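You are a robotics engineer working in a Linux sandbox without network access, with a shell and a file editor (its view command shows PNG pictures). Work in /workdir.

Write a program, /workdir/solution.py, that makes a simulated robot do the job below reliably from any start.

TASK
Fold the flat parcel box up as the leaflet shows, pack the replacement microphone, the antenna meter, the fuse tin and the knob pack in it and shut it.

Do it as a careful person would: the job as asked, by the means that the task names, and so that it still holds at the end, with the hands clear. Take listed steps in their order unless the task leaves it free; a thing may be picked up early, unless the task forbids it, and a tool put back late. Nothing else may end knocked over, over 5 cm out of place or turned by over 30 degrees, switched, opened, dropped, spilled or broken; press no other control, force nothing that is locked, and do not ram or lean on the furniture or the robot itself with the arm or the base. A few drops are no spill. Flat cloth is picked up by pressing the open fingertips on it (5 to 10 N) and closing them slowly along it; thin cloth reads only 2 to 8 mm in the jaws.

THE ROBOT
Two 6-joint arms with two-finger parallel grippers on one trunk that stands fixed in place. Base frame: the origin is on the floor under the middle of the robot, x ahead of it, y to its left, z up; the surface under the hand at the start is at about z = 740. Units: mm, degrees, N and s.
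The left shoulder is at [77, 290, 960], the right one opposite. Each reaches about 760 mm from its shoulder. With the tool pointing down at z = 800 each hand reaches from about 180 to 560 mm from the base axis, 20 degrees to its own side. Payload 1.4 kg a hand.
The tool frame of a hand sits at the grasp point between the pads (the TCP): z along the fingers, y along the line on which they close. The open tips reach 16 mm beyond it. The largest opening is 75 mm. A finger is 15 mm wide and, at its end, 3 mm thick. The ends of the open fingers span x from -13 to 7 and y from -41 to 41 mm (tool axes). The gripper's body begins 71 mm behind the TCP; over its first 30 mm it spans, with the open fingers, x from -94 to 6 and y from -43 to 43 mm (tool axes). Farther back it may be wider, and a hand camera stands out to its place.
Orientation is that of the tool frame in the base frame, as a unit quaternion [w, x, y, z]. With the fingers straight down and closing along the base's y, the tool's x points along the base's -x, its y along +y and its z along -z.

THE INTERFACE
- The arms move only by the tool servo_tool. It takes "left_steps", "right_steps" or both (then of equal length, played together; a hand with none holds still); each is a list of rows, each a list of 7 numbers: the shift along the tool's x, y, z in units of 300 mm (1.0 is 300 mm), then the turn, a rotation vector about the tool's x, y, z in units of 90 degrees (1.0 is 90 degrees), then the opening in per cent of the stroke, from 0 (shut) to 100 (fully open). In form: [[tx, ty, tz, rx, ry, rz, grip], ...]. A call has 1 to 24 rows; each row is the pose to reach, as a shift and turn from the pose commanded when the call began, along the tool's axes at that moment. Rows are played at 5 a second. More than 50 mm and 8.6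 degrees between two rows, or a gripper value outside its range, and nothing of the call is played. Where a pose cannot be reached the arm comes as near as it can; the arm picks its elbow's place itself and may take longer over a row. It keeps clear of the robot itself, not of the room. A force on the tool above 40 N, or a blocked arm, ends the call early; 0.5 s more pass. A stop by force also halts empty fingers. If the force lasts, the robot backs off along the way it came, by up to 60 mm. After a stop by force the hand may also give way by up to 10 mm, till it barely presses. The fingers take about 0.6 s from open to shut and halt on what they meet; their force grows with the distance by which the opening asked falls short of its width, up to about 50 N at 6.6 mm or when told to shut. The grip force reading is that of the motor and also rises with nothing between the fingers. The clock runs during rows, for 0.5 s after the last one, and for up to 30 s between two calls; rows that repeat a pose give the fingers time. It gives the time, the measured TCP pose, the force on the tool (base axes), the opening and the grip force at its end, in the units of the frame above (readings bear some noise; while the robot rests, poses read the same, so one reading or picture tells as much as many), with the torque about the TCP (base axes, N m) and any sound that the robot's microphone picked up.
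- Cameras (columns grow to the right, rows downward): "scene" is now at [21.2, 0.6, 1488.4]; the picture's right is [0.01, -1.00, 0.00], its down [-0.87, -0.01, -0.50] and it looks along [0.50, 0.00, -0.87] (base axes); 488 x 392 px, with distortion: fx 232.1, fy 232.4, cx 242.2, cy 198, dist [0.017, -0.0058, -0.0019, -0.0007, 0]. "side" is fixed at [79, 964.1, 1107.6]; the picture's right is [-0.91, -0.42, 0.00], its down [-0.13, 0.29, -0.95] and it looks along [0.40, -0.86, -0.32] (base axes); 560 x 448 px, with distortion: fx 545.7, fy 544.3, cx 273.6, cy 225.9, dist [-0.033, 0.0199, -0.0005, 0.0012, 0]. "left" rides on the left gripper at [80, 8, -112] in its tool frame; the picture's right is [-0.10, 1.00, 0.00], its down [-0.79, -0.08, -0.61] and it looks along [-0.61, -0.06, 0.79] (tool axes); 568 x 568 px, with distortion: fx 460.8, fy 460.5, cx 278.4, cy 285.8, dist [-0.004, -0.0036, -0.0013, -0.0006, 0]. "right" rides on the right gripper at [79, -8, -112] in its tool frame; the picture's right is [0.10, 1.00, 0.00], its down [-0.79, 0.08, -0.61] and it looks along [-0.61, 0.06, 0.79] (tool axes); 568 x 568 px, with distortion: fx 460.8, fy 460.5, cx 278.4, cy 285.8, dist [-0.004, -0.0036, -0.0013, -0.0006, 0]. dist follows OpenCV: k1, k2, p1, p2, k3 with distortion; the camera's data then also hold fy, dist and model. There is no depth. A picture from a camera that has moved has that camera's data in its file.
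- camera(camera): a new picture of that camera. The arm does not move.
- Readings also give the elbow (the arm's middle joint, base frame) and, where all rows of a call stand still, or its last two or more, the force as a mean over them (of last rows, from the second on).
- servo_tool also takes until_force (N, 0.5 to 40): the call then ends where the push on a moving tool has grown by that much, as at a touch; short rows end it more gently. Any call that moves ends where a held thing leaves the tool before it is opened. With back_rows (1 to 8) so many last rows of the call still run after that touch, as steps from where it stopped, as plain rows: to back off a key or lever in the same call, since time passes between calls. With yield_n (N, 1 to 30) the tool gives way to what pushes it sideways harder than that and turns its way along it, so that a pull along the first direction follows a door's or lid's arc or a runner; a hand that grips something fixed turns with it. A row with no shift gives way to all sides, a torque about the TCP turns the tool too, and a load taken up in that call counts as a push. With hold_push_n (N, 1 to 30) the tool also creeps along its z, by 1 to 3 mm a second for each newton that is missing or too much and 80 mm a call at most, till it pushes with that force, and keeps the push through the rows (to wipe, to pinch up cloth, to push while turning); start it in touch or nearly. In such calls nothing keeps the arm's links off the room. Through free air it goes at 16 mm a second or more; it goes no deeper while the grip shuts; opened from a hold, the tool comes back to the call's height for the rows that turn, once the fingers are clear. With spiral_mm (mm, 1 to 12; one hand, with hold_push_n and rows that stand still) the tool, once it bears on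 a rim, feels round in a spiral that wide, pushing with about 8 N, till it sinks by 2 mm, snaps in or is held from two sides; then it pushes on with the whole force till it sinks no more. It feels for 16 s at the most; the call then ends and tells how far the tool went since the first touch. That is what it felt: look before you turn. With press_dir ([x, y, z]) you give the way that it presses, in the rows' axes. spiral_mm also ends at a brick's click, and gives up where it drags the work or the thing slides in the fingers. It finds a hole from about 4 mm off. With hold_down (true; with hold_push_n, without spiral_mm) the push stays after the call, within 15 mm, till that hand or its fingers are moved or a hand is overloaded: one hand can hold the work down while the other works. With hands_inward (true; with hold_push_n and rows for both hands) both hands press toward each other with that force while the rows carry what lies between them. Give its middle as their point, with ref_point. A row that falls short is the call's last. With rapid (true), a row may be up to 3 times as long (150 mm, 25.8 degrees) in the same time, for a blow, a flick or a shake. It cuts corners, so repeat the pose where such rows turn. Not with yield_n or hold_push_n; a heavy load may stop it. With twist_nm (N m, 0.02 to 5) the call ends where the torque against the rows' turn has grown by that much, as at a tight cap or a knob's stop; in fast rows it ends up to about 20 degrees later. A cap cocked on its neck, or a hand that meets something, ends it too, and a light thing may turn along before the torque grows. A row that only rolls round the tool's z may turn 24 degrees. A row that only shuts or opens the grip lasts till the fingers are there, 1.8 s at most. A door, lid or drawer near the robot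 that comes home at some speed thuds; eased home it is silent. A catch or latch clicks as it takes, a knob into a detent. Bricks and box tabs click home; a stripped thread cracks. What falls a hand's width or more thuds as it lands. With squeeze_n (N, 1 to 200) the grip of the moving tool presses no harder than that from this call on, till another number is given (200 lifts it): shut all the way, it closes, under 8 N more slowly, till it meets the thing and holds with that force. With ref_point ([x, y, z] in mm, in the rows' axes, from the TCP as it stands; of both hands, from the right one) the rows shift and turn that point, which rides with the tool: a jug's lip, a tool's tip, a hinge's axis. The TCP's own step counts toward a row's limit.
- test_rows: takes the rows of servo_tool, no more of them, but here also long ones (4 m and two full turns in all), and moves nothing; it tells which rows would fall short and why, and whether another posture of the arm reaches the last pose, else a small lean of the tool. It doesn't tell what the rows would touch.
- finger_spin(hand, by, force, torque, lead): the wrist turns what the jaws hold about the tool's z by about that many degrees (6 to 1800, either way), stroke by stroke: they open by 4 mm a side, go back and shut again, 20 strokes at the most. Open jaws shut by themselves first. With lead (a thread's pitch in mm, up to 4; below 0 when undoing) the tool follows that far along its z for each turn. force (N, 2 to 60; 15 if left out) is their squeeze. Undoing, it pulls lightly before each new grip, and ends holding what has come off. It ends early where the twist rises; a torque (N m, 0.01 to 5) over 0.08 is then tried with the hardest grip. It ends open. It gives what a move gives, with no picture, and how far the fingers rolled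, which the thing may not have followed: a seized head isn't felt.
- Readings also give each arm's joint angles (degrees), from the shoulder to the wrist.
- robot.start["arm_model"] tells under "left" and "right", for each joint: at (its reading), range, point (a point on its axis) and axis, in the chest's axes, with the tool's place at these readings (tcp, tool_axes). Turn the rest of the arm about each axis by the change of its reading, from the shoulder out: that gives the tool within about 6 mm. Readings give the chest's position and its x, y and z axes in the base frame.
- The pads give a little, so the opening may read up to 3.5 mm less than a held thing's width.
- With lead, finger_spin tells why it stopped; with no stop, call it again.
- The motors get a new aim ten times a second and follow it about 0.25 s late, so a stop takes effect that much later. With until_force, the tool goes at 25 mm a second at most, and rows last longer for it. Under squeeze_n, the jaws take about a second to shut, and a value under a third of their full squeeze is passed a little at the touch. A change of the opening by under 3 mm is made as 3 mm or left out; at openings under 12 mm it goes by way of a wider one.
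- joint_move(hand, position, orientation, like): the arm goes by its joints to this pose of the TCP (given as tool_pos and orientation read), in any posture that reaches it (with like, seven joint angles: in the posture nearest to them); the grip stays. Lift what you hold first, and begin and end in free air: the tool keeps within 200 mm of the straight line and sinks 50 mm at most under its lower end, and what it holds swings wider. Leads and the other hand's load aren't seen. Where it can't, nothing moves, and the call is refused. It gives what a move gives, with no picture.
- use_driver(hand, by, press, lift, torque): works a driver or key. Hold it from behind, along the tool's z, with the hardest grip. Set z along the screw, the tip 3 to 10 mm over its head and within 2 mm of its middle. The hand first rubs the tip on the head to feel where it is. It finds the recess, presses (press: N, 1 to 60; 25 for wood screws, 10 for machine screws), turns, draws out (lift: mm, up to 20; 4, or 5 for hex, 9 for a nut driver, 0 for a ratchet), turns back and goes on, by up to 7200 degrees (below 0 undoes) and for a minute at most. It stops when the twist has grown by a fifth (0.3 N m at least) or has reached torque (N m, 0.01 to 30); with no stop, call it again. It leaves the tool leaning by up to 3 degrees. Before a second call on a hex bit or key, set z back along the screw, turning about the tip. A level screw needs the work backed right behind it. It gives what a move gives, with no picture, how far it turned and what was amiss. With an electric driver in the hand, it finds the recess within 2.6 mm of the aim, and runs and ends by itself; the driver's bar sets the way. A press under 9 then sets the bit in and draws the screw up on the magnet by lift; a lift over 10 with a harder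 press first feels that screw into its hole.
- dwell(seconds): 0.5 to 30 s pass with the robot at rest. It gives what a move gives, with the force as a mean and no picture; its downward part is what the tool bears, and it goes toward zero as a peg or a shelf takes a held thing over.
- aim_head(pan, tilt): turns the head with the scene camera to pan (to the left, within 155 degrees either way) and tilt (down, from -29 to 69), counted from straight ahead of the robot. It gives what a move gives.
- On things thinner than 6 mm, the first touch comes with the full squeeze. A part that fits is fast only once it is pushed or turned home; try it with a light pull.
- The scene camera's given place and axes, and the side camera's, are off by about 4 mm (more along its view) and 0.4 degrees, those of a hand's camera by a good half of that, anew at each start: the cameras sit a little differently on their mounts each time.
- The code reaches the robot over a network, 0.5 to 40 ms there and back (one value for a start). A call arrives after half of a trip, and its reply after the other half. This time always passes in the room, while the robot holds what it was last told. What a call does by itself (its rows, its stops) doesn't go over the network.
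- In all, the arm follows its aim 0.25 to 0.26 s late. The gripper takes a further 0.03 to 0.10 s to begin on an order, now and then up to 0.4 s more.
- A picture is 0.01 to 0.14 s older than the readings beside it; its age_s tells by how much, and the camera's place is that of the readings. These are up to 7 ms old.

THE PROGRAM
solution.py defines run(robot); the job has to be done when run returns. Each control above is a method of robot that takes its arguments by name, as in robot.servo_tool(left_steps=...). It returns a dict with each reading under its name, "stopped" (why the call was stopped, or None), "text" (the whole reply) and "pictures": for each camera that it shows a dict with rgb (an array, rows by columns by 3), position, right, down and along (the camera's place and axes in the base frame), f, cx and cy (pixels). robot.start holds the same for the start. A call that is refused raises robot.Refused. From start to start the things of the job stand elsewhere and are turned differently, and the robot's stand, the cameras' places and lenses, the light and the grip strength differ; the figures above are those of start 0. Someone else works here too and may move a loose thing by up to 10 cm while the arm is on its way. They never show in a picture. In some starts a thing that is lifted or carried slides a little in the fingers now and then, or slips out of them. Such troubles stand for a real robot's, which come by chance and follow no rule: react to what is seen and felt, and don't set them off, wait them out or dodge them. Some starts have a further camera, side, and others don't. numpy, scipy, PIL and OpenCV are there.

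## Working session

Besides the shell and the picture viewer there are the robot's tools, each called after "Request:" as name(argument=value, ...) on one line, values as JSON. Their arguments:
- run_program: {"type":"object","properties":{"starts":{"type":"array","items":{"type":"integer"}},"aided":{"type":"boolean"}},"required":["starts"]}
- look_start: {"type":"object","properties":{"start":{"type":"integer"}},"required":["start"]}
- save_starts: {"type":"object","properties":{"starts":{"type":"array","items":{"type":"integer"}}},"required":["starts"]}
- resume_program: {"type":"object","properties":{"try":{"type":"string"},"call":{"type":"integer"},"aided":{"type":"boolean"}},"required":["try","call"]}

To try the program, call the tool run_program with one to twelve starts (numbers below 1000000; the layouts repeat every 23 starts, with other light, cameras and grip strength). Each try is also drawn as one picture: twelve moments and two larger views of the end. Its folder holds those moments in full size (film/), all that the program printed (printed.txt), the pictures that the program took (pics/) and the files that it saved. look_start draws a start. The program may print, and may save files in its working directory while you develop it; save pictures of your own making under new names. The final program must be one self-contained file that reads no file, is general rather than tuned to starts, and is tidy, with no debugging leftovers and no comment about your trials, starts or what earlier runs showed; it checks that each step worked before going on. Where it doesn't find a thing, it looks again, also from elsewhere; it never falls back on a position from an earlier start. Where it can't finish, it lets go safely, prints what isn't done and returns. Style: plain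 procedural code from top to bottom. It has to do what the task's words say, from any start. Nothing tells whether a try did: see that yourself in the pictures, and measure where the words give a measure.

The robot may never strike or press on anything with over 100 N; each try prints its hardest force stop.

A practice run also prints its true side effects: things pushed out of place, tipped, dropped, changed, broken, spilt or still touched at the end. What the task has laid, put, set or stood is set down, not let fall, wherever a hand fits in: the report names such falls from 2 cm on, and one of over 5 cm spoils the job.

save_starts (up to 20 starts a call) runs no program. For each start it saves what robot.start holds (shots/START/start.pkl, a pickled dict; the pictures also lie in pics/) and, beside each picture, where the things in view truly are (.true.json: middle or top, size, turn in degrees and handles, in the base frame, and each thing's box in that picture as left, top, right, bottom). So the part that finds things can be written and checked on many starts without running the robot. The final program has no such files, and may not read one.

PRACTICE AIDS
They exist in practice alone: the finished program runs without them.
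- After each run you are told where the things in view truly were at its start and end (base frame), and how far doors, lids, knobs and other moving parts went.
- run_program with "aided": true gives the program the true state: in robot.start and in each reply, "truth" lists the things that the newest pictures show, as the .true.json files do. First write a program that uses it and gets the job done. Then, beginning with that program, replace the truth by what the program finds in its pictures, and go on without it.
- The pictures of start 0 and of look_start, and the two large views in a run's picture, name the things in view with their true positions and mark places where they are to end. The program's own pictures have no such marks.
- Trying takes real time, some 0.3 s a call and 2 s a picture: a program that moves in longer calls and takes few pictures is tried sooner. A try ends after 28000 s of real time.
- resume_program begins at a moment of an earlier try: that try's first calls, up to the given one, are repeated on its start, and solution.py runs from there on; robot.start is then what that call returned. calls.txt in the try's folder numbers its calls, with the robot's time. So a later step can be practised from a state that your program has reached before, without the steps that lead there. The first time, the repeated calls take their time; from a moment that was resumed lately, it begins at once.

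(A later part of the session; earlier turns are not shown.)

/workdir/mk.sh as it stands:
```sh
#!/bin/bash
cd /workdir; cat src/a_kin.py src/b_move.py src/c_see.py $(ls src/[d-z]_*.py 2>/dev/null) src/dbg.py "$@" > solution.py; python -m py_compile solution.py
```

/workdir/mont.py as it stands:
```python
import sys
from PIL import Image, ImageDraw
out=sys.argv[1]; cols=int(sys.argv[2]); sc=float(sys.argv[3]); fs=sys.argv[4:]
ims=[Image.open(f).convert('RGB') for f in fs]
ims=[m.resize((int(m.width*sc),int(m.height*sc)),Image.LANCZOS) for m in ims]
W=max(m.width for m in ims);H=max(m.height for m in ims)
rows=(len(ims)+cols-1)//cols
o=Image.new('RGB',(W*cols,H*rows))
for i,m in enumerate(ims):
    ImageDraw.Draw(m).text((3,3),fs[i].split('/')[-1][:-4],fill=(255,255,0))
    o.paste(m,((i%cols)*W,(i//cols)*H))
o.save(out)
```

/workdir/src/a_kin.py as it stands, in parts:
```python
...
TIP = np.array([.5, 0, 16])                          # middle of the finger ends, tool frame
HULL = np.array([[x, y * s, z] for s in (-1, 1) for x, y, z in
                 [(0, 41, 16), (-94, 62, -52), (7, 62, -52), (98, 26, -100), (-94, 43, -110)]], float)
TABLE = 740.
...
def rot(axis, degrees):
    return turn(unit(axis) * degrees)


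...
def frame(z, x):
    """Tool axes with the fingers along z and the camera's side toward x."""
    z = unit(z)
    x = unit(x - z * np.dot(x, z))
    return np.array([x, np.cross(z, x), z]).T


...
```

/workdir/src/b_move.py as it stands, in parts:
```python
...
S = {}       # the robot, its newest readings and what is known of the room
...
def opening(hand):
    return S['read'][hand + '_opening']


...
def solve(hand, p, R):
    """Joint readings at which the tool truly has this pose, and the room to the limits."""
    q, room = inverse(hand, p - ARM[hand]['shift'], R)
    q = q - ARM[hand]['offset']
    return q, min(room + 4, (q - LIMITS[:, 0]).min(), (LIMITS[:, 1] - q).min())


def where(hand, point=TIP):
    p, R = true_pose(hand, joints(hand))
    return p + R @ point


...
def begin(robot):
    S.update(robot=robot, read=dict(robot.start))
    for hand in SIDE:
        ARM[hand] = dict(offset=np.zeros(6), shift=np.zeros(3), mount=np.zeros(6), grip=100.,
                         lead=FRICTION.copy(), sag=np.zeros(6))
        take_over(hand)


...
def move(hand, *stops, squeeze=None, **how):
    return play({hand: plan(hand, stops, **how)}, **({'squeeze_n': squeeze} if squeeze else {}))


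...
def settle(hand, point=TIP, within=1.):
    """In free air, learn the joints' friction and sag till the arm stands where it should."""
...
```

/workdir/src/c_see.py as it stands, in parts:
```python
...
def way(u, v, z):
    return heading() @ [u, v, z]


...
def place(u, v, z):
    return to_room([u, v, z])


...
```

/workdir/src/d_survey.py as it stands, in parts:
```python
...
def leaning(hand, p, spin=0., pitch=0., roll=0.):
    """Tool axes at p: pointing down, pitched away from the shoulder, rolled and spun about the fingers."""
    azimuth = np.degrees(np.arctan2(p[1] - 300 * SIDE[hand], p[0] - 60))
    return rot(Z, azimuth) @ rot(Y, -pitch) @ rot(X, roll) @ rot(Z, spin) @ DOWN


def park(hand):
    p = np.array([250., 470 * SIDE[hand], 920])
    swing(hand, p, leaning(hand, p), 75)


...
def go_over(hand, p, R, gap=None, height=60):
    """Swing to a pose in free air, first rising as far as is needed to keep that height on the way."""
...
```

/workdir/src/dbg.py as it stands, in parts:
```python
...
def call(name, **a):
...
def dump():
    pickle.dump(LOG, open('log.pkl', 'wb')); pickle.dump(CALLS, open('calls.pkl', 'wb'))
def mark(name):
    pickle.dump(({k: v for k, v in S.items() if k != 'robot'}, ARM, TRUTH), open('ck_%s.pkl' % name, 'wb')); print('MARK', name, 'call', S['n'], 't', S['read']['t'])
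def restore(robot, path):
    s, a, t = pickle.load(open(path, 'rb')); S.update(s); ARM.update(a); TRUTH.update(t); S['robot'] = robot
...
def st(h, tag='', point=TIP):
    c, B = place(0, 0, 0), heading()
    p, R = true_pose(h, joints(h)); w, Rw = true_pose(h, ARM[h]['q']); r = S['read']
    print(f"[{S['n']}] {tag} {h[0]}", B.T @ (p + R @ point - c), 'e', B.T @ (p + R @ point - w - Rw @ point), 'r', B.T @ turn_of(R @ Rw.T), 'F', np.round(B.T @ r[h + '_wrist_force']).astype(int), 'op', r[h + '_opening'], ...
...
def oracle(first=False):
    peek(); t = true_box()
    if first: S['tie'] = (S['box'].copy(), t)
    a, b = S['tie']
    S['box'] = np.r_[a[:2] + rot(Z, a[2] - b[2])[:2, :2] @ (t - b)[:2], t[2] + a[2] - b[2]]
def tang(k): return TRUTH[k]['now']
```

```bash
cd /workdir && head -12 runs/018_start7/printed.txt; ls runs/018_start7/pics; python mont.py v/a.png 2 1.3 runs/018_start7/pics/*side.png
```

```text
pitch 15
[165] hold r [  33.7 -144.2    1.3] e [ 3.7  5.8 -1.7] r [ 1.2 -0.7  0.2] F [-1  2 17] op 74.9 0.0 LS=30 box [445, 166, 742] 6 0
[171] start l [-168.1   20.6    8.4] e [0.1 0.6 0.6] r [ 0.3  0.  -0.1] F [0 0 2] op 0.0 15.9 LS=30 box [445, 166, 742] 6 0
[172] 15 l [-149.8   19.9   15. ] e [-0.2 -0.1 -0.8] r [-0.2 -0.2  0.5] F [ 0  1 -2] op 0.0 16.0 LS=30 box [445, 166, 742] 6 0
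[173] 30 l [-146.3   20.7   18.7] e [-10.9   0.7  -5.3] r [ 0.1  2.  -0. ] F [-4 -1 -1] op 0.0 16.3 LS=33 box [445, 166, 741] 6 0
[174] 50 l [-136.8   19.7   30.1] e [-11.4  -0.3  -5.9] r [-0.4  2.1 -0.1] F [-4 -1 -1] op 0.0 16.6 LS=48 box [445, 166, 742] 6 0
[175] 70 l [-124.6   19.7   39. ] e [-12.7  -0.3  -4.8] r [-0.6  2.2  0. ] F [-5  0 -1] op 0.0 15.9 LS=64 box [445, 166, 742] 6 0
[176] 85 l [-113.3   20.1   43.2] e [-12.8   0.1  -3.2] r [-0.4  2.1  0.3] F [-5  0  0] op 0.0 15.5 LS=77 box [445, 166, 742] 6 0
[177] push 85 l [-113.7   19.8   43.3] e [-13.3  -0.2  -3. ] r [-0.4  2.3 -0. ] F [-5  1  0] op 0.0 16.4 LS=76 box [445, 166, 742] 6 0
[178]    rest l [-145.2   21.6   24.1] e [-9.7  1.6  0.1] r [-0.1  2.3 -0.1] F [-2 -1  3] op 0.0 16.1 LS=41 box [445, 166, 741] 6 0
[179] push 85 l [-114.8   20.4   42.9] e [-14.4   0.4  -3.4] r [-0.1  2.5  0. ] F [-5  1  0] op 0.0 16.1 LS=75 box [445, 166, 742] 6 0
[180] waited l [-114.    20.5   43.1] e [-13.6   0.5  -3.3] r [-0.1  2.8 -0. ] F [-6  0  0] op 0.0 16.2 LS=76 box [445, 166, 742] 6 0
186_side.json
186_side.png
227_side.json
227_side.png
235_side.json
235_side.png
```

View /workdir/v/a.png

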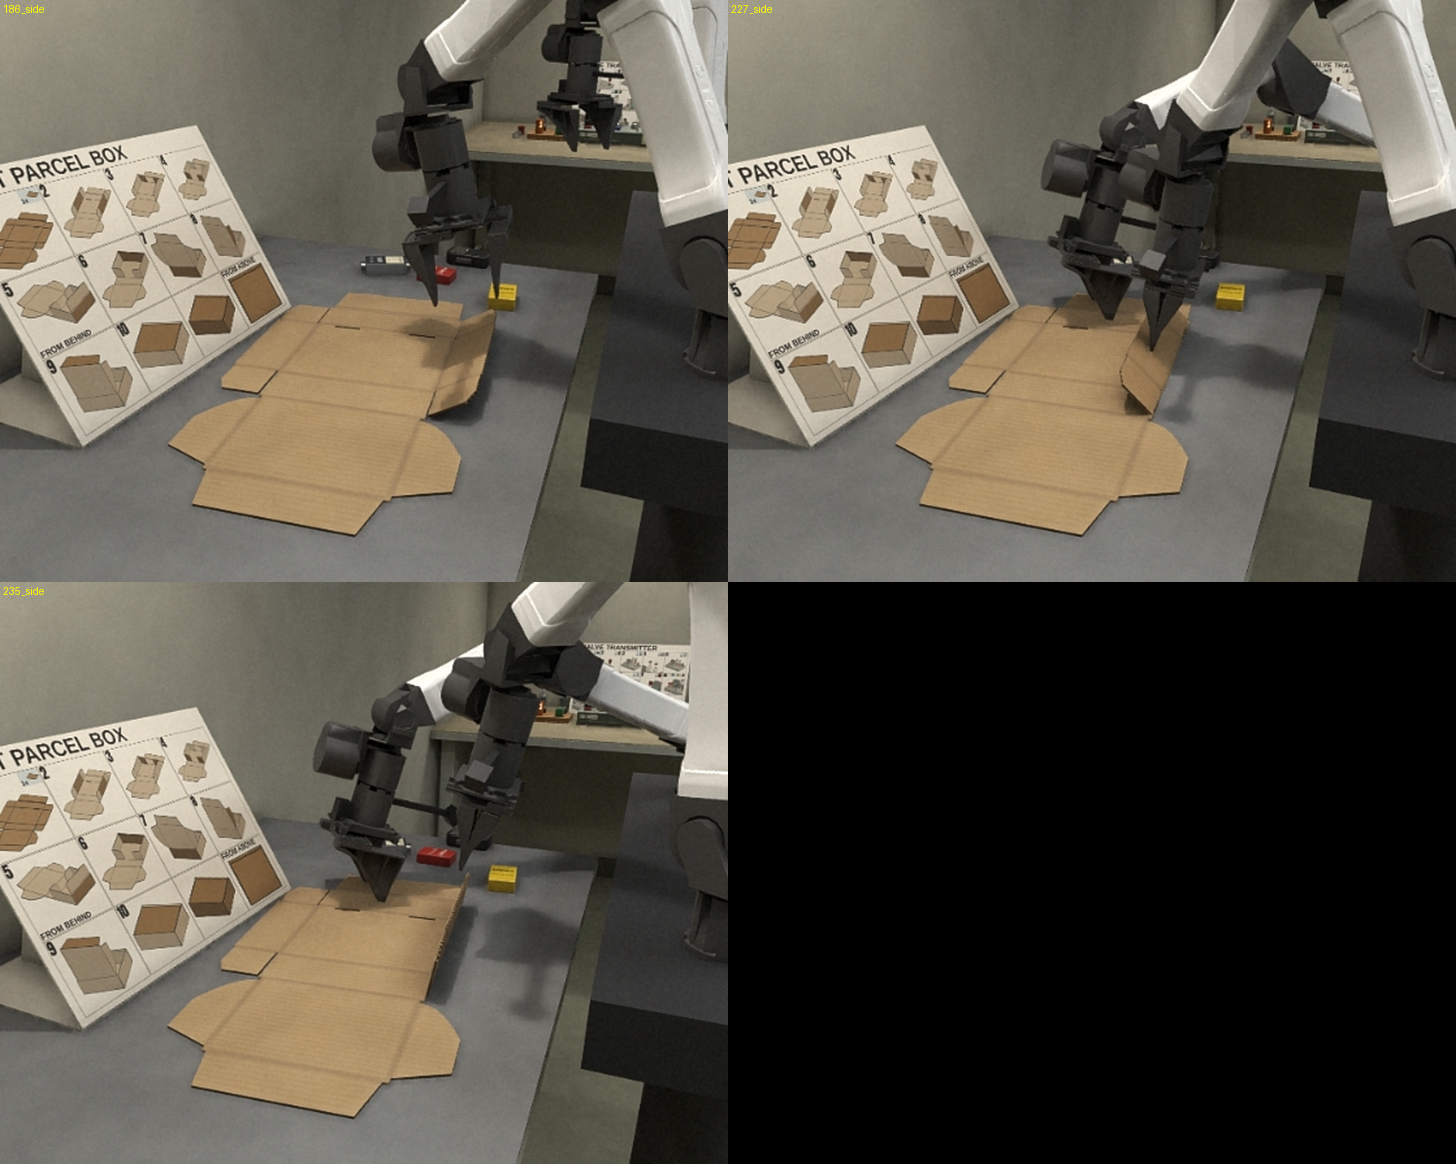

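```bash
cd /workdir && cat > src/e_fold.py <<'E'


# ---------------------------------------------------------------- folding

def reachable(hand, p, R, point=TIP, room=2.):
    """Whether the arm reaches this pose with its hand clear of the robot's stand."""
    at = p - R @ point
    hull = HULL @ R.T + at
    return solve(hand, at, R)[1] > room and ((hull[:, 0] > 175) | (hull[:, 2] > 905)).all()


def fingertip(R, toward, gap):
    """The tool point at the end of that finger which lies toward a direction."""
    return TIP + np.sign(R[:, 1] @ toward) * Y * gap / 2


def rise(hand, by=60., gap=None):
    move(hand, (where(hand) + by * Z, None), gap=gap)


def hold_down(hand, p, press=18, spin=0., pitches=(25, 30, 35, 40)):
    """Pin the card to the table with the open fingertips."""
    for pitch in pitches:
        R = leaning(hand, p, spin, pitch)
        if reachable(hand, p + 50 * Z, R, room=5) and reachable(hand, p - 10 * Z, R, room=7):
            break
    go_over(hand, p + 50 * Z, R, 75)
    move(hand, (p + 12 * Z, R))
    settle(hand, within=2)
    move(hand, (p + 3 * Z, R), step=4)
    move(hand, (None, None), force=(0, 0, -press), rest=1)


def lift_edge(hand, crease, out, length, camera, now, goal=45, squeeze=11, press=15):
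    """Press one fingertip beside a crease, close the other on the panel's edge and roll the hand inward."""
    upright, axis = frame(-Z, camera), np.cross(out, Z)
    inner = lambda gap: fingertip(upright, -out, gap)
    gap = min(75., length + 16)
    foot = crease - (gap - length) / 2 * out
    R = rot(axis, -2.5) @ upright
    go_over(hand, foot + 40 * Z + out * gap / 2, R, gap, 30)
    move(hand, (foot + 11 * Z, R), point=inner(gap), step=15)
    settle(hand, inner(gap))
    move(hand, (foot + 4 * Z, None), point=inner(gap), step=4)
    hold = dict(force=(0, 0, -press))
    move(hand, (None, None), point=inner(gap - 20), rest=1, **hold)
    st(hand, 'press', inner(gap))
    foot = crease - 3 * out + 4 * Z
    move(hand, (foot, None), point=inner(length + 3), gap=0, squeeze=squeeze, rest=5, **hold)
    gap = opening(hand)
    st(hand, 'sq', inner(gap))
    most = max([roll for roll in range(10, goal + 1) if reachable(hand, foot, rot(axis, roll) @ upright, inner(gap))])
    for roll in np.linspace(0, most, 5)[1:]:
        move(hand, (foot, rot(axis, roll) @ upright), point=inner(gap), angle=3, **hold)
        st(hand, 'roll %d' % roll, inner(opening(hand)))
        if opening(hand) < gap - 12:
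            break
    move(hand, (foot, None), point=inner(75), gap=75, rest=2, **hold)
    st(hand, 'open', inner(75))
    move(hand, (foot + 25 * Z, None), point=inner(75))
    move(hand, (crease + 45 * out + (length * np.sin(np.radians(most * .7)) + 20) * Z, upright))
    st(hand, 'clear')


def fold_over(hand, crease, out, length, camera, now, goal=137, wait=10):
    """Push a panel whose edge is off the table right over with one finger."""
    upright, axis = frame(-Z, camera), np.cross(out, Z)
    outer = fingertip(upright, out, 75)
    along = lambda angle: out * np.cos(np.radians(angle)) + Z * np.sin(np.radians(angle))
    depth = min(16., length * np.sin(np.radians(now)) - 3)
    start = crease + length * along(now) + 8 * out - depth * Z
    lean = max(a for a in range(-10, 21, 2) if a == -10 or all(
        reachable(hand, start + up * Z, rot(axis, -a) @ upright, outer) for up in (0, depth + 15)))
    print('lean', lean)
    R = rot(axis, -lean) @ upright
    move(hand, (start + (depth + 15) * Z + 5 * out, R), point=outer, gap=75)
    move(hand, (start, R), point=outer, step=10)
    settle(hand, outer, 2)
    for angle in np.linspace(now, goal, 9):
        tip = crease + length * along(angle) - depth * along(max(angle, 90 - lean))
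        move(hand, (tip, R), point=outer, step=5, force=3 * along(max(angle, 90 - lean) + 90))
        st(hand, 'fold %d' % angle, outer)
    move(hand, (None, None), point=outer, force=6 * along(goal + 90), rest=1)
    st(hand, 'firm', outer)
    call('dwell', seconds=wait)
    st(hand, 'waited', outer)
    move(hand, *[(crease + (length - depth) * along(angle), R) for angle in (120, 100, 80, 60)], point=outer, step=12)
    rise(hand, 50)
    st(hand, 'rest')


def carry(hand, grip, pose):
    """Take a wall by its faces at a place of the box's frame and slide the box to a new pose."""
    before = S['box'].copy()
    R = frame(-Z, way(0, -1, 0))
    go_over(hand, place(*grip) + 50 * Z, R, 50)
    move(hand, (place(*grip), R), step=15)
    settle(hand, within=2)
    move(hand, (None, None), gap=0, squeeze=25, rest=4)
    st(hand, 'gripped')
    stops = []
    for share in np.linspace(0, 1, 7)[1:]:
        S['box'] = before + (np.array(pose) - before) * share
        stops.append((place(*grip), frame(-Z, way(0, -1, 0))))
    move(hand, *stops, step=12, angle=3)
    settle(hand, within=2)
    st(hand, 'carried')
    move(hand, (None, None), gap=50, rest=2)
    rise(hand, 55)
E
cat > dev/x6.py <<'E'
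def run(robot):
    begin(robot); restore(robot, '/workdir/runs/018_start7/ck_near.pkl')
    h = 'left'; out = way(-1, 0, 0); O = place(-96.5, 20, 1.5); R0 = frame(-Z, way(0, 1, 0)); ax = np.cross(out, Z)
    def at(phi, rho, lean): return O + rho * (out * np.cos(np.radians(phi)) + Z * np.sin(np.radians(phi))), rot(ax, -lean) @ R0
    p, R = at(55, 45, 10)
    move(h, (p + 50 * Z, R)); move(h, (p, R), step=15)
    for wait in (10, 30, 30):
        move(h, *[at(a, 45, 10) for a in np.linspace(55, 155, 6)], step=8, rest=1); st(h, 'push')
        call('dwell', seconds=wait); st(h, 'waited')
        move(h, *[at(a, 45, 10) for a in np.linspace(155, 55, 8)], step=12, rest=1); st(h, '   rest')
    rise(h); rise('right'); park('right')
    carry('left', (-98, 20, 25), (390, 190, 0)); oracle(); print(S['box'])
    hold_down('right', place(-40, -165, 0)); st('right', 'hold')
    mark('carried')
    for i in range(3):
        lift_edge('left', place(96.5, 30, 0), way(1, 0, 0), 61, way(0, -1, 0), tang('right side')); oracle()
        if tang('right side') > 12: break
    fold_over('left', place(96.5, 30, 1.5), way(1, 0, 0), 61, way(0, -1, 0), tang('right side'))
    oracle(); mark('sides'); dump()
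E
./mk.sh dev/x6.py
```

```text
(no output)
```

Request:
resume_program(try="018_start7", call=196, aided=true)

```text
start 7: the program ran to its end; ended at 510 s after 92 calls; force stops 0; side effects: pz box inner is still touched; picture: runs/019_start7/film.png
truly, at the start (base frame, mm): flat parcel box middle [440.0, 136.0, 741.0], turned 7.0 degrees; replacement microphone middle [419.0, -250.0, 752.0], turned -96.0 degrees; flat parcel box inside top [440.0, 138.0, 743.0], turned 7.0 degrees; antenna meter middle [541.0, -155.0, 751.0], turned 112.0 degrees; fuse tin middle [448.0, -146.0, 749.0], turned 87.0 degrees; knob pack middle [325.0, -83.0, 750.0], turned -172.0 degrees; flat parcel box left side middle [314.0, 121.0, 741.0], turned to 0.0 degrees (shut 90.0, open 0.0); flat parcel box left front ear middle [326.0, 17.0, 741.0], turned to -0.0 degrees (shut 90.0, open 0.0); flat parcel box left back ear middle [302.0, 226.0, 741.0], turned to 0.0 degrees (shut 90.0, open 0.0); flat parcel box inner wall middle [461.0, -40.0, 741.0], turned to -0.0 degrees (shut 90.0, open 0.0); flat parcel box front wall middle [453.0, 27.0, 741.0], turned to -0.0 degrees (shut 90.0, open 0.0); flat parcel box back wall middle [427.0, 245.0, 741.0], turned to -0.0 degrees (shut 90.0, open 0.0); flat parcel box wall top middle [457.0, -7.0, 741.0], turned to -0.0 degrees (shut 90.0, open 0.0); flat parcel box left lid wing middle [300.0, 339.0, 741.0], turned to 0.0 degrees (shut 90.0, open 0.0); flat parcel box right side middle [566.0, 151.0, 741.0], turned to -0.0 degrees (shut 90.0, open 0.0); flat parcel box lid middle [415.0, 349.0, 741.0], turned to 0.0 degrees (shut 90.0, open 0.0)
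truly, at the end (base frame, mm): flat parcel box middle [328.0, 180.0, 742.0], turned 18.0 degrees; flat parcel box inside top [328.0, 182.0, 743.0], turned 18.0 degrees; antenna meter middle [541.0, -155.0, 751.0], turned 112.0 degrees; fuse tin middle [448.0, -146.0, 749.0], turned 87.0 degrees; knob pack middle [325.0, -83.0, 750.0], turned -172.0 degrees; flat parcel box wall top middle [372.0, 43.0, 741.0], turned to -0.0 degrees (shut 90.0, open 0.0); flat parcel box inner wall middle [382.0, 12.0, 741.0], turned to 0.0 degrees (shut 90.0, open 0.0); flat parcel box front wall middle [361.0, 76.0, 741.0], turned to 0.0 degrees (shut 90.0, open 0.0); flat parcel box right side middle [446.0, 218.0, 756.0], turned to 27.3 degrees (shut 90.0, open 0.0); flat parcel box left front ear middle [265.0, 50.0, 772.0], turned to -0.4 degrees (shut 90.0, open 0.0); flat parcel box right front ear middle [478.0, 117.0, 755.0], turned to -0.2 degrees (shut 90.0, open 0.0); flat parcel box right back ear middle [415.0, 318.0, 756.0], turned to 0.3 degrees (shut 90.0, open 0.0); flat parcel box left side middle [233.0, 150.0, 772.0], turned to 83.7 degrees (shut 90.0, open 0.0); flat parcel box back wall middle [295.0, 285.0, 742.0], turned to -0.1 degrees (shut 90.0, open 0.0); box leaflet middle [720.0, 267.0, 873.0], turned -93.0 degrees; flat parcel box right lid wing middle [373.0, 423.0, 742.0], turned to 0.3 degrees (shut 90.0, open 0.0)
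truly, parts that move: flat parcel box left side turns from 90 (shut) to 0 (open) degrees: 0 at the start, 0 to 142.3 on the way, 83.7 at the end; flat parcel box left front ear turns from 90 (shut) to 0 (open) degrees: -0 at the start, -12.8 to -0 on the way, -0.4 at the end; flat parcel box left back ear turns from 90 (shut) to 0 (open) degrees: 0 at the start, -13 to 0.1 on the way, -0.4 at the end; flat parcel box inner wall turns from 90 (shut) to 0 (open) degrees: -0 at the start, -0.3 to 0.5 on the way, 0 at the end; flat parcel box front wall turns from 90 (shut) to 0 (open) degrees: -0 at the start, -0.2 to 1.9 on the way, 0 at the end; flat parcel box back wall turns from 90 (shut) to 0 (open) degrees: -0 at the start, -3 to 0.1 on the way, -0.1 at the end; flat parcel box wall top turns from 90 (shut) to 0 (open) degrees: -0 at the start, -0.1 to 1.3 on the way, -0 at the end; flat parcel box left lid wing turns from 90 (shut) to 0 (open) degrees: 0 at the start, 0 to 0.2 on the way, 0.2 at the end
 box [398, 192, 741] 0 0
[263] roll 22 l [96.6 29.6  1.8] e [-0.9 -0.4 -3.9] r [-0.1  0.5  0.2] F [ 2  0 12] op 57.0 8.3 LS=84 RS=32 box [398, 192, 741] 0 0
[264] roll 33 l [93.2 29.1  1.7] e [-3.8 -0.9 -4.6] r [-0.1  1.   0.1] F [ 2  0 12] op 57.0 8.8 LS=84 RS=43 box [398, 192, 741] 0 0
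[265] roll 45 l [90.  28.6  1.2] e [-6.6 -1.4 -5.9] r [-0.4  1.6 -0.1] F [-3  1 18] op 56.7 7.9 LS=84 RS=54 box [398, 192, 741] 0 0
  NOTE 266 stopped in row 3 (left hand): the arm was blocked (hand on something outside); the commanded pose is now the measured one []
[266] open l [95.1 28.2  4. ] e [ 0.  0. -0.] r [0. 0. 0.] F [-4  0  4] op 74.5 0.1 LS=84 RS=22 box [398, 192, 741] 0 0
[268] clear l [137.9  29.5  48.5] e [-3.6 -0.5 -3.3] r [ 0.3  0.9 -0. ] F [-6  0  0] op 74.9 0.1 LS=84 RS=22 box [398, 192, 742] 0 0
lean 8
[275] fold 22 l [148.5  28.8   2.7] e [-2.3 -1.2 -5.9] r [ 0.1  0.8 -0.2] F [9 0 0] op 74.9 0.7 LS=84 RS=23 box [397, 192, 741] 0 0
[276] fold 36 l [141.7  31.5  13. ] e [-1.7  1.5 -8.9] r [0.2 0.8 0.3] F [8 1 0] op 74.9 0.7 LS=84 RS=34 box [396, 192, 742] 0 0
[277] fold 50 l [129.4  34.   21.4] e [ -3.4   4.  -11.5] r [0.6 1.5 1. ] F [ 8  2 -2] op 74.9 1.2 BW=-1 FW=0 LS=84 RS=43 box [390, 192, 743] 2 1
[278] fold 65 l [113.7  36.8  29.6] e [ -6.2   6.8 -11.4] r [1.2 2.3 1.3] F [ 8  2 -1] op 74.9 0.7 BW=-2 FW=1 LS=84 RS=47 WT=0 box [380, 192, 746] 4 3
[279] fold 79 l [101.7  37.5  36.1] e [-3.7  7.5 -9.5] r [1.3 1.8 1.4] F [ 7  2 -1] op 74.9 1.1 BW=-2 FW=1 LS=84 RS=52 WT=1 box [372, 192, 749] 6 4
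[280] fold 93 l [88.9 39.6 36.4] e [ -4.6   9.6 -10. ] r [1.6 1.7 1.6] F [ 6  3 -2] op 74.9 0.8 BW=-3 FW=1 LS=84 RS=56 WT=0 box [364, 191, 747] 9 3
[281] fold 108 l [75.6 40.  32.8] e [ -6.8  10.  -11.4] r [1.7 2.4 1.6] F [ 6  2 -1] op 74.9 0.7 BW=-2 FW=1 LS=84 RS=56 box [352, 188, 744] 12 2
[282] fold 122 l [67.2 39.8 28.7] e [ -5.    9.8 -10.7] r [1.8 1.9 1.8] F [ 7  2 -1] op 74.9 0.8 BW=-1 FW=0 LS=83 RS=53 box [342, 185, 743] 14 1
[283] fold 137 l [62.6 39.1 22.3] e [-1.   9.1 -9.9] r [1.8 1.2 1.7] F [6 2 0] op 74.9 1.0 LS=83 RS=49 box [336, 182, 742] 16 0
[284] firm l [58.  39.2 19.9] e [ -5.6   9.2 -12.3] r [2.  1.5 1.5] F [5 2 0] op 74.9 0.7 LS=83 RS=49 box [332, 181, 741] 16 0
[285] waited l [55.  39.4 19. ] e [ -8.6   9.4 -13.2] r [2.2 1.9 1.4] F [6 3 0] op 74.9 0.9 LS=83 RS=49 box [331, 180, 741] 17 0
[287] rest l [73.5 30.7 87.8] e [-2.4  0.2 -5.1] r [0.6 1.  0.2] F [-1 -1  0] op 74.9 0.1 LS=83 RS=27 box [328, 180, 742] 18 0
MARK sides call 288 t 510.1
```

```bash
cd /workdir && head -24 runs/019_start7/printed.txt | cut -c1-150;  python mont.py v/a.png 3 0.9 runs/019_start7/pics/*side.png
```

```text
[199] push l [-67.7  20.5  29.4] e [-12.    0.5   8.9] r [0.4 1.9 0.6] F [-8  2 10] op 0.0 16.1 LBE=-4 LFE=-4 LS=139 box [446, 166, 741] 6 0
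[200] waited l [-67.   21.1  27.7] e [-11.3   1.1   7.2] r [0.4 2.1 0.4] F [-6  1  8] op 0.0 15.8 LBE=-11 LFE=-11 LS=141 box [446, 166, 741] 6 0
[201]    rest l [-121.7   21.9   37. ] e [ 0.6  1.9 -1.4] r [ 0.3  0.3 -0.1] F [ 2 -1 -2] op 0.0 15.7 LFE=0 LS=84 box [446, 166, 742] 6 0
[202] push l [-68.   20.6  29.2] e [-12.2   0.6   8.7] r [0.7 1.7 0.5] F [-7  2  9] op 0.0 16.1 LBE=-3 LFE=-4 LS=138 box [446, 166, 741] 6 0
[203] waited l [-66.3  20.9  27.4] e [-10.5   0.9   6.9] r [0.7 1.9 0.4] F [-6  1  7] op 0.0 16.3 LBE=-12 LFE=-12 LS=142 box [446, 166, 741] 6 0
[204]    rest l [-122.    21.5   36.8] e [ 0.3  1.5 -1.6] r [ 0.6  0.3 -0.2] F [ 2 -2 -1] op 0.0 15.7 LS=84 box [446, 166, 742] 6 0
[205] push l [-68.  21.  29.] e [-12.3   1.    8.5] r [0.6 1.7 0.6] F [-8  1  9] op 0.0 16.3 LBE=-3 LFE=-4 LS=138 box [446, 166, 741] 6 0
[206] waited l [-66.7  20.9  26.9] e [-11.    0.9   6.3] r [0.4 2.1 0.4] F [-6  0  8] op 0.0 16.4 LBE=-13 LFE=-12 LS=142 box [446, 166, 741] 6 0
[207]    rest l [-122.    22.9   36.5] e [ 0.3  2.9 -1.9] r [0.6 0.4 0. ] F [ 3 -1  0] op 0.0 16.4 LS=84 box [446, 166, 742] 6 0
[216] gripped l [-95.5  21.8  24.8] e [ 2.5  1.8 -0.2] r [-0.1 -0.1  0.4] F [ 0 -1  4] op 2.4 27.4 LS=88 box [449, 167, 741] 6 0
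[222] carried l [-95.7  19.8  25.8] e [ 2.3 -0.2  0.8] r [-0.2 -0.5 -0.1] F [1 2 4] op 2.4 27.9 LS=87 box [398, 191, 742] 0 0
[396.  188.4   0.1]
[235] hold r [ -37.4 -166.4    1.6] e [ 2.6 -1.4 -1.4] r [ 0.5  0.2 -0.6] F [ 0  1 22] op 74.9 0.1 LS=84 box [398, 191, 742] 0 0
MARK carried call 235 t 440.4
[244] press l [87.5 32.3 -1. ] e [-2.   2.3 -5. ] r [ 0.9  0.1 -0.3] F [-2  1 16] op 74.9 0.0 LS=84 box [398, 191, 741] 0 0
[245] sq l [88.5 32.5 -0.9] e [-2.6  2.5 -5. ] r [ 1.   0.4 -0.3] F [ 4  1 13] op 68.9 11.1 LS=84 box [398, 191, 741] 0 0
[246] roll 11 l [86.9 32.2 -0.1] e [-6.7  2.2 -4.1] r [ 0.3  1.4 -0.1] F [ 4  1 16] op 68.6 7.3 LS=84 RS=15 box [398, 191, 741] 0 0
[247] roll 22 l [93.9 32.8  1.4] e [-5.3  2.8 -4.9] r [0.5 0.9 0.5] F [ 1  1 15] op 56.7 0.1 LS=84 RS=6 box [398, 191, 741] 0 0
[248] open l [91.7 32.7  0.3] e [-1.8  2.7 -3.7] r [0.6 0.5 0.6] F [-3  1 15] op 73.8 0.1 LS=84 RS=6 box [398, 191, 741] 0 0
[250] clear l [150.3  28.7  55.1] e [ 8.8 -1.3  3.2] r [-0.1 -2.3  0.3] F [-5  0  1] op 74.5 0.1 LS=84 RS=6 box [398, 191, 742] 0 0
[260] press l [89.4 28.8 -1.3] e [-0.1 -1.2 -5.3] r [ 0.  -0.  -0.2] F [ 0  0 16] op 74.5 0.1 LS=84 RS=6 box [398, 191, 741] 0 0
[261] sq l [91.4 28.7 -0.8] e [-1.4 -1.3 -4.8] r [-0.1  0.3 -0.3] F [ 4  1 13] op 65.5 7.9 LS=84 RS=6 box [398, 191, 741] 0 0
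[262] roll 11 l [91.9 28.7 -0.1] e [-3.1 -1.3 -4.5] r [-0.2  0.8 -0.3] F [ 3  0 14] op 62.3 7.3 LS=84 RS=21 box [398, 192, 741] 0 0
[263] roll 22 l [96.6 29.6  1.8] e [-0.9 -0.4 -3.9] r [-0.1  0.5  0.2] F [ 2  0 12] op 57.0 8.3 LS=84 RS=32 box [398, 192, 741] 0 0
```

View /workdir/v/a.png

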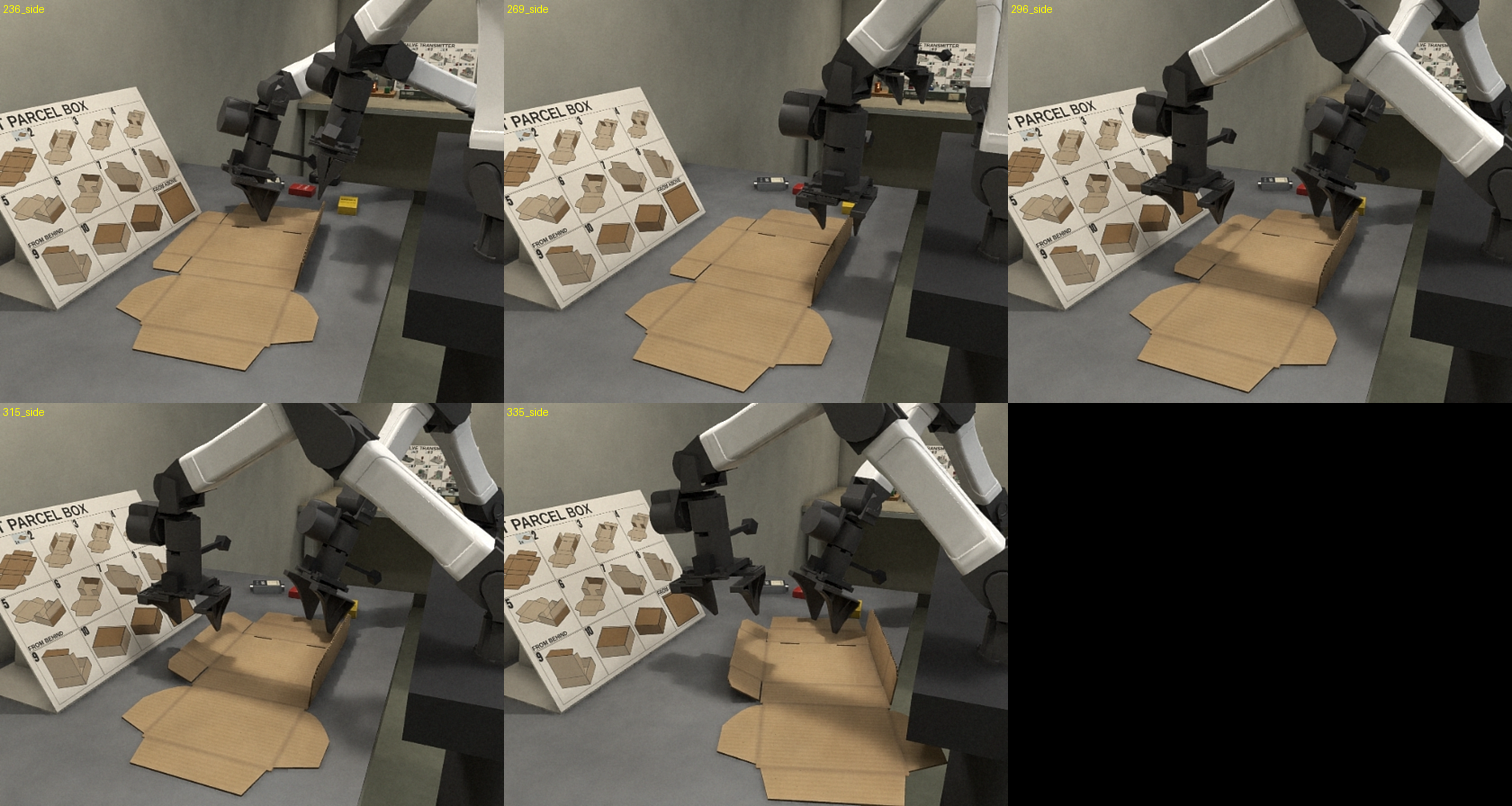

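```bash
cd /workdir && python - <<'E'
s=open('src/e_fold.py').read()
a=s.index('def hold_down'); b=s.index('def carry')
s=s[:a]+'''def tilted(camera, toward=X, degrees=0.):
    """Tool axes with the camera on one side and the hand leaning over toward a level direction."""
    return rot(np.cross(Z, toward), degrees) @ frame(-Z, camera)


def hold_down(hand, p, R, gap=75, press=22):
    """Pin the card to the table with the open fingertips."""
    go_over(hand, p + 75 * Z, R, gap)
    move(hand, (p + 12 * Z, R))
    settle(hand, within=2)
    move(hand, (p + 3 * Z, R), step=4)
    move(hand, (None, None), force=(0, 0, -press), rest=1)


def lift_edge(hand, crease, out, length, camera, now, goal=50, squeeze=11, press=15):
    """Press one fingertip beside a crease, close the other on the panel's edge and roll the hand inward."""
    rolled = lambda roll: tilted(camera, -out, roll)
    inner = lambda gap: fingertip(rolled(0), -out, gap)
    gap, width = min(75., length + 16), length * np.cos(np.radians(now))
    foot = crease - (gap - length) / 2 * out
    go_over(hand, foot + (25 + now) * Z + out * gap / 2, rolled(-2.5), gap, 30)
    move(hand, (foot + 11 * Z, rolled(-2.5)), point=inner(gap), step=15)
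    settle(hand, inner(gap))
    move(hand, (foot + 4 * Z, None), point=inner(gap), step=4)
    hold = dict(force=(0, 0, -press))
    move(hand, (None, None), point=inner(gap - 20), rest=1, **hold)
    st(hand, 'press', inner(gap))
    foot = crease - 3 * out + 4 * Z
    move(hand, (foot, None), point=inner(width + 3), gap=0, squeeze=squeeze, rest=5, **hold)
    gap = opening(hand)
    st(hand, 'sq', inner(gap))
    most = max([roll for roll in range(10, goal + 1) if reachable(hand, foot, rolled(roll), inner(gap))])
    most = most if now > 3 else min(most, 16)
    move(hand, (foot, rolled(most)), point=inner(gap), angle=3, rest=10, **hold)
    st(hand, 'roll %d' % most, inner(opening(hand)))
    gap = opening(hand)
    move(hand, (foot, rolled(most * .45)), point=inner(gap), angle=5, **hold)
    move(hand, (foot + 3 * Z, None), point=inner(75), gap=75, rest=2)
    st(hand, 'open', inner(75))
    move(hand, (foot + 8 * Z + 8 * out, rolled(0)), (foot + (now + most * .7 + 20) * Z + 8 * out, None), point=inner(75))
    st(hand, 'clear')


def push_side_over(hand, e, v, now):
    """Push a side wall whose edge is off the table right over, so that it springs back to upright."""
    crease, out, camera = place(96.5 * e, v, 1.5), way(e, 0, 0), way(0, -1, 0)
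    along = lambda angle: out * np.cos(np.radians(angle)) + Z * np.sin(np.radians(angle))
    start = crease + 61 * along(now) + 12 * out
    start[2] = max(TABLE + 8, start[2] - 22)
    lean = max(a for a in range(-10, 26, 5) if a == -10 or all(
        reachable(hand, start + up * Z, tilted(camera, out, a)) for up in (0, 40)))
    print('lean', lean)
    R = tilted(camera, out, lean)
    move(hand, (start + 40 * Z + 5 * out, R), gap=0, squeeze=30)
    move(hand, (start, R), step=10)
    settle(hand, within=2)
    R1 = tilted(camera, out, min(lean, 10))
    for angle in np.linspace(now + 5, 135, 7):
        move(hand, (crease + 46 * along(angle) + 3 * along(angle - 90), R if angle < 70 else R1), step=6, force=3 * along(max(angle, 70) + 90))
        st(hand, 'fold %d' % angle)
    move(hand, (None, None), force=7 * along(230), rest=1)
    st(hand, 'firm')
    call('dwell', seconds=6)
    st(hand, 'waited')
    move(hand, *[(crease + 46 * along(angle), R1) for angle in (120, 100, 80, 60)], step=12)
    rise(hand, 45)
    st(hand, 'rest')


def fold_ear(hand, e, w):
    """Push an ear round its upright crease till it nearly lies against the side wall."""
    R = tilted(way(0, w, 0), way(0, w, 0), 32 if hand == 'right' else 22)

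    def tip(angle, z=26):
        a = np.radians(angle)
        return place(e * (99 - 42 * np.sin(a) + 4 * np.cos(a)), w * (75.8 + 42 * np.cos(a) + 4 * np.sin(a)), z), R

    go_over(hand, *tip(-22, 85), 0, 75)
    move(hand, tip(-22), step=20)
    settle(hand, within=2)
    for angle in (0, 30, 60, 90, 120, 145, 165):
        move(hand, tip(angle), step=8, force=1.5 * way(-e * np.cos(np.radians(angle)), -w * np.sin(np.radians(angle)), 0))
        st(hand, 'ear %d' % angle)
    call('dwell', seconds=4)
    st(hand, 'waited')
    move(hand, *[tip(angle) for angle in (140, 115, 90, 65)], tip(65, 85), step=15)
    st(hand, 'rest')


'''+s[b:]
open('src/e_fold.py','w').write(s)
E
cat > dev/x7.py <<'E'
def run(robot):
    begin(robot); restore(robot, '/workdir/runs/019_start7/ck_carried.pkl')
    rise('right', 40)
    p = place(-10, -112, 0); hold_down('right', p, tilted(way(0, -1, 0), way(-.3, -1, 0), 30)); st('right', 'hold')
    for i in range(4):
        lift_edge('left', place(96.5, 20, 0), way(1, 0, 0), 61, way(0, -1, 0), tang('right side')); oracle()
        if tang('right side') > 33: break
    push_side_over('left', 1, 20, tang('right side'))
    oracle(); mark('sides')
    rise('right', 70); park('right')
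    hold_down('left', place(-10, 40, 0), tilted(way(-1, 0, 0), way(0, 1, 0), 25), 40); st('left', 'hold')
    for e in (-1, 1): fold_ear('right', e, -1); oracle()
    rise('left', 80); park('left')
    hold_down('right', place(0, -112, 0), tilted(way(0, -1, 0), way(0, -1, 0), 30)); st('right', 'hold')
    for e in (-1, 1): fold_ear('left', e, 1); oracle()
    mark('ears')
    dump()
E
./mk.sh dev/x7.py; grep -n "" runs/019_start7/calls.txt | sed -n 230,240p
```

```text
230:230 435.3 s servo_tool
231:231 436.2 s servo_tool
232:232 437.1 s servo_tool
233:233 438.0 s servo_tool
234:234 439.1 s servo_tool
235:235 440.4 s servo_tool
236:236 443.4 s servo_tool
237:237 444.5 s servo_tool
238:238 445.2 s servo_tool
239:239 446.1 s servo_tool
240:240 447.1 s servo_tool
```

Request:
resume_program(try="019_start7", call=235, aided=true)

```text
start 7: the program crashed; ended at 625 s after 131 calls; force stops 1, the hardest at 40 N; side effects: pz box is still touched; picture: runs/020_start7/film.png
truly, at the start (base frame, mm): flat parcel box middle [440.0, 136.0, 741.0], turned 7.0 degrees; replacement microphone middle [419.0, -250.0, 752.0], turned -96.0 degrees; flat parcel box inside top [440.0, 138.0, 743.0], turned 7.0 degrees; antenna meter middle [541.0, -155.0, 751.0], turned 112.0 degrees; fuse tin middle [448.0, -146.0, 749.0], turned 87.0 degrees; knob pack middle [325.0, -83.0, 750.0], turned -172.0 degrees; flat parcel box left side middle [314.0, 121.0, 741.0], turned to 0.0 degrees (shut 90.0, open 0.0); flat parcel box left front ear middle [326.0, 17.0, 741.0], turned to -0.0 degrees (shut 90.0, open 0.0); flat parcel box left back ear middle [302.0, 226.0, 741.0], turned to 0.0 degrees (shut 90.0, open 0.0); flat parcel box inner wall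 middle [461.0, -40.0, 741.0], turned to -0.0 degrees (shut 90.0, open 0.0); flat parcel box front wall middle [453.0, 27.0, 741.0], turned to -0.0 degrees (shut 90.0, open 0.0); flat parcel box back wall middle [427.0, 245.0, 741.0], turned to -0.0 degrees (shut 90.0, open 0.0); flat parcel box wall top middle [457.0, -7.0, 741.0], turned to -0.0 degrees (shut 90.0, open 0.0); flat parcel box left lid wing middle [300.0, 339.0, 741.0], turned to 0.0 degrees (shut 90.0, open 0.0); flat parcel box right side middle [566.0, 151.0, 741.0], turned to -0.0 degrees (shut 90.0, open 0.0); flat parcel box lid middle [415.0, 349.0, 741.0], turned to 0.0 degrees (shut 90.0, open 0.0)
truly, at the end (base frame, mm): flat parcel box middle [394.0, 191.0, 741.0], turned 1.0 degrees; replacement microphone middle [419.0, -250.0, 752.0], turned -96.0 degrees; flat parcel box inside top [394.0, 193.0, 743.0], turned 1.0 degrees; antenna meter middle [541.0, -155.0, 751.0], turned 112.0 degrees; fuse tin middle [448.0, -146.0, 749.0], turned 87.0 degrees; knob pack middle [325.0, -83.0, 750.0], turned -172.0 degrees; flat parcel box back wall middle [393.0, 301.0, 741.0], turned to 0.2 degrees (shut 90.0, open 0.0); flat parcel box right side middle [520.0, 193.0, 751.0], turned to 18.0 degrees (shut 90.0, open 0.0); flat parcel box right front ear middle [521.0, 88.0, 751.0], turned to 0.2 degrees (shut 90.0, open 0.0); flat parcel box front wall middle [396.0, 82.0, 742.0], turned to -0.0 degrees (shut 90.0, open 0.0); flat parcel box left side middle [295.0, 190.0, 772.0], turned to 84.3 degrees (shut 90.0, open 0.0); flat parcel box left back ear middle [294.0, 296.0, 772.0], turned to -0.3 degrees (shut 90.0, open 0.0); flat parcel box wall top middle [396.0, 48.0, 742.0], turned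 to 1.0 degrees (shut 90.0, open 0.0); flat parcel box right back ear middle [519.0, 298.0, 751.0], turned to 0.2 degrees (shut 90.0, open 0.0); flat parcel box inner wall middle [396.0, 14.0, 742.0], turned to 0.1 degrees (shut 90.0, open 0.0); flat parcel box lid middle [392.0, 406.0, 742.0], turned to -0.2 degrees (shut 90.0, open 0.0)
truly, parts that move: flat parcel box left side turns from 90 (shut) to 0 (open) degrees: 0 at the start, 0 to 142.3 on the way, 84.3 at the end; flat parcel box left front ear turns from 90 (shut) to 0 (open) degrees: -0 at the start, -12.8 to -0 on the way, -0.4 at the end; flat parcel box left back ear turns from 90 (shut) to 0 (open) degrees: 0 at the start, -13 to 0 on the way, -0.3 at the end; flat parcel box inner wall turns from 90 (shut) to 0 (open) degrees: -0 at the start, -0 to 0.2 on the way, 0.1 at the end; flat parcel box front wall turns from 90 (shut) to 0 (open) degrees: -0 at the start, -0.2 to 0.3 on the way, -0 at the end; flat parcel box back wall turns from 90 (shut) to 0 (open) degrees: -0 at the start, -0.1 to 0.2 on the way, 0.2 at the end; flat parcel box wall top turns from 90 (shut) to 0 (open) degrees: -0 at the start, -0.1 to 1.3 on the way, 1 at the end; flat parcel box left lid wing turns from 90 (shut) to 0 (open) degrees: 0 at the start, 0 to 0.2 on the way, 0.1 at the end
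LS=84 RS=18 WT=1 box [394, 192, 741] 1 0
[350] ear 165 r [-75.7  17.5 158.8] e [  8.6  53.8 132.8] r [ 19.  -10.9   6.4] F [ 3  3 -1] op 0.0 35.6 LS=84 RS=18 WT=1 box [394, 192, 741] 1 0
[351] waited r [-74.6  18.3 165.5] e [  9.6  54.6 139.5] r [ 19.7 -11.4   6.1] F [3 3 0] op 0.0 34.8 LS=84 RS=18 WT=1 box [394, 192, 741] 1 0
[352] rest r [-35.4 -61.7 235.4] e [ 27.3  35.5 150.4] r [ 23.2 -14.7   5.1] F [-1  0 -1] op 0.0 35.9 LS=84 RS=18 WT=1 box [394, 192, 741] 1 0
  NOTE 354 None [('right hand out of reach, approached as far as the arm can', 'row 11 (row 11: the arm is stretched; short by 8.0 mm and 0.0 degrees)')]
[361] ear 0 r [  76.9 -118.1   11.1] e [-26.1  -0.3 -14.9] r [-2.8  3.5  1. ] F [ 6  3 -2] op 0.0 36.1 LS=84 RS=18 WT=1 box [394, 191, 741] 1 0
[362] ear 30 r [  58.  -111.1   15.5] e [-23.4   3.1 -10.5] r [-1.8  3.   1.2] F [ 5  4 -2] op 0.0 35.8 LS=84 RS=18 WT=1 box [394, 191, 741] 1 0
[363] ear 60 r [ 44.7 -91.5  18.9] e [-19.9   8.8  -7.1] r [-0.1  2.   1.3] F [ 6  4 -2] op 0.0 35.3 LS=84 RS=18 WT=1 box [394, 191, 741] 1 0
[364] ear 90 r [ 39.4 -67.2  22.9] e [-17.6  12.6  -3.1] r [0.7 0.8 1.8] F [-5 -4  0] op 0.0 36.1 LS=84 RS=18 WT=1 box [394, 191, 741] 1 0
[365] ear 120 r [ 53.7 -45.9  26.3] e [-6.9 12.4  0.3] r [ 1.5 -0.9  1.1] F [-5 -5  0] op 0.0 35.5 LS=84 RS=18 WT=1 box [394, 191, 741] 1 0
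[366] ear 145 r [ 67.4 -34.8  26.1] e [-4.3  8.9  0.1] r [ 1.1 -1.7  0.4] F [-6 -6  1] op 0.0 36.4 LS=84 RS=18 WT=1 box [394, 191, 741] 1 0
Traceback (most recent call last):
  File "solution.py", line 797, in run
    for e in (-1, 1): fold_ear('right', e, -1); oracle()
                      ~~~~~~~~^^^^^^^^^^^^^^^^
  File "solution.py", line 710, in fold_ear
    move(hand, tip(angle), step=8, force=1.5 * way(-e * np.cos(np.radians(angle)), -w * np.sin(np.radians(angle)), 0))
    ~~~~^^^^^^^^^^^^^^^^^^^^^^^^^^^^^^^^^^^^^^^^^^^^^^^^^^^^^^^^^^^^^^^^^^^^^^^^^^^^^^^^^^^^^^^^^^^^^^^^^^^^^^^^^^^^^^
  File "solution.py", line 215, in move
    return play({hand: plan(hand, stops, **how)}, **({'squeeze_n': squeeze} if squeeze else {}))
                       ~~~~^^^^^^^^^^^^^^^^^^^^
  File "solution.py", line 174, in plan
    raise GiveUp('a pose is out of the %s arm\'s reach' % hand)
<run_path>.GiveUp: a pose is out of the right arm's reach
```

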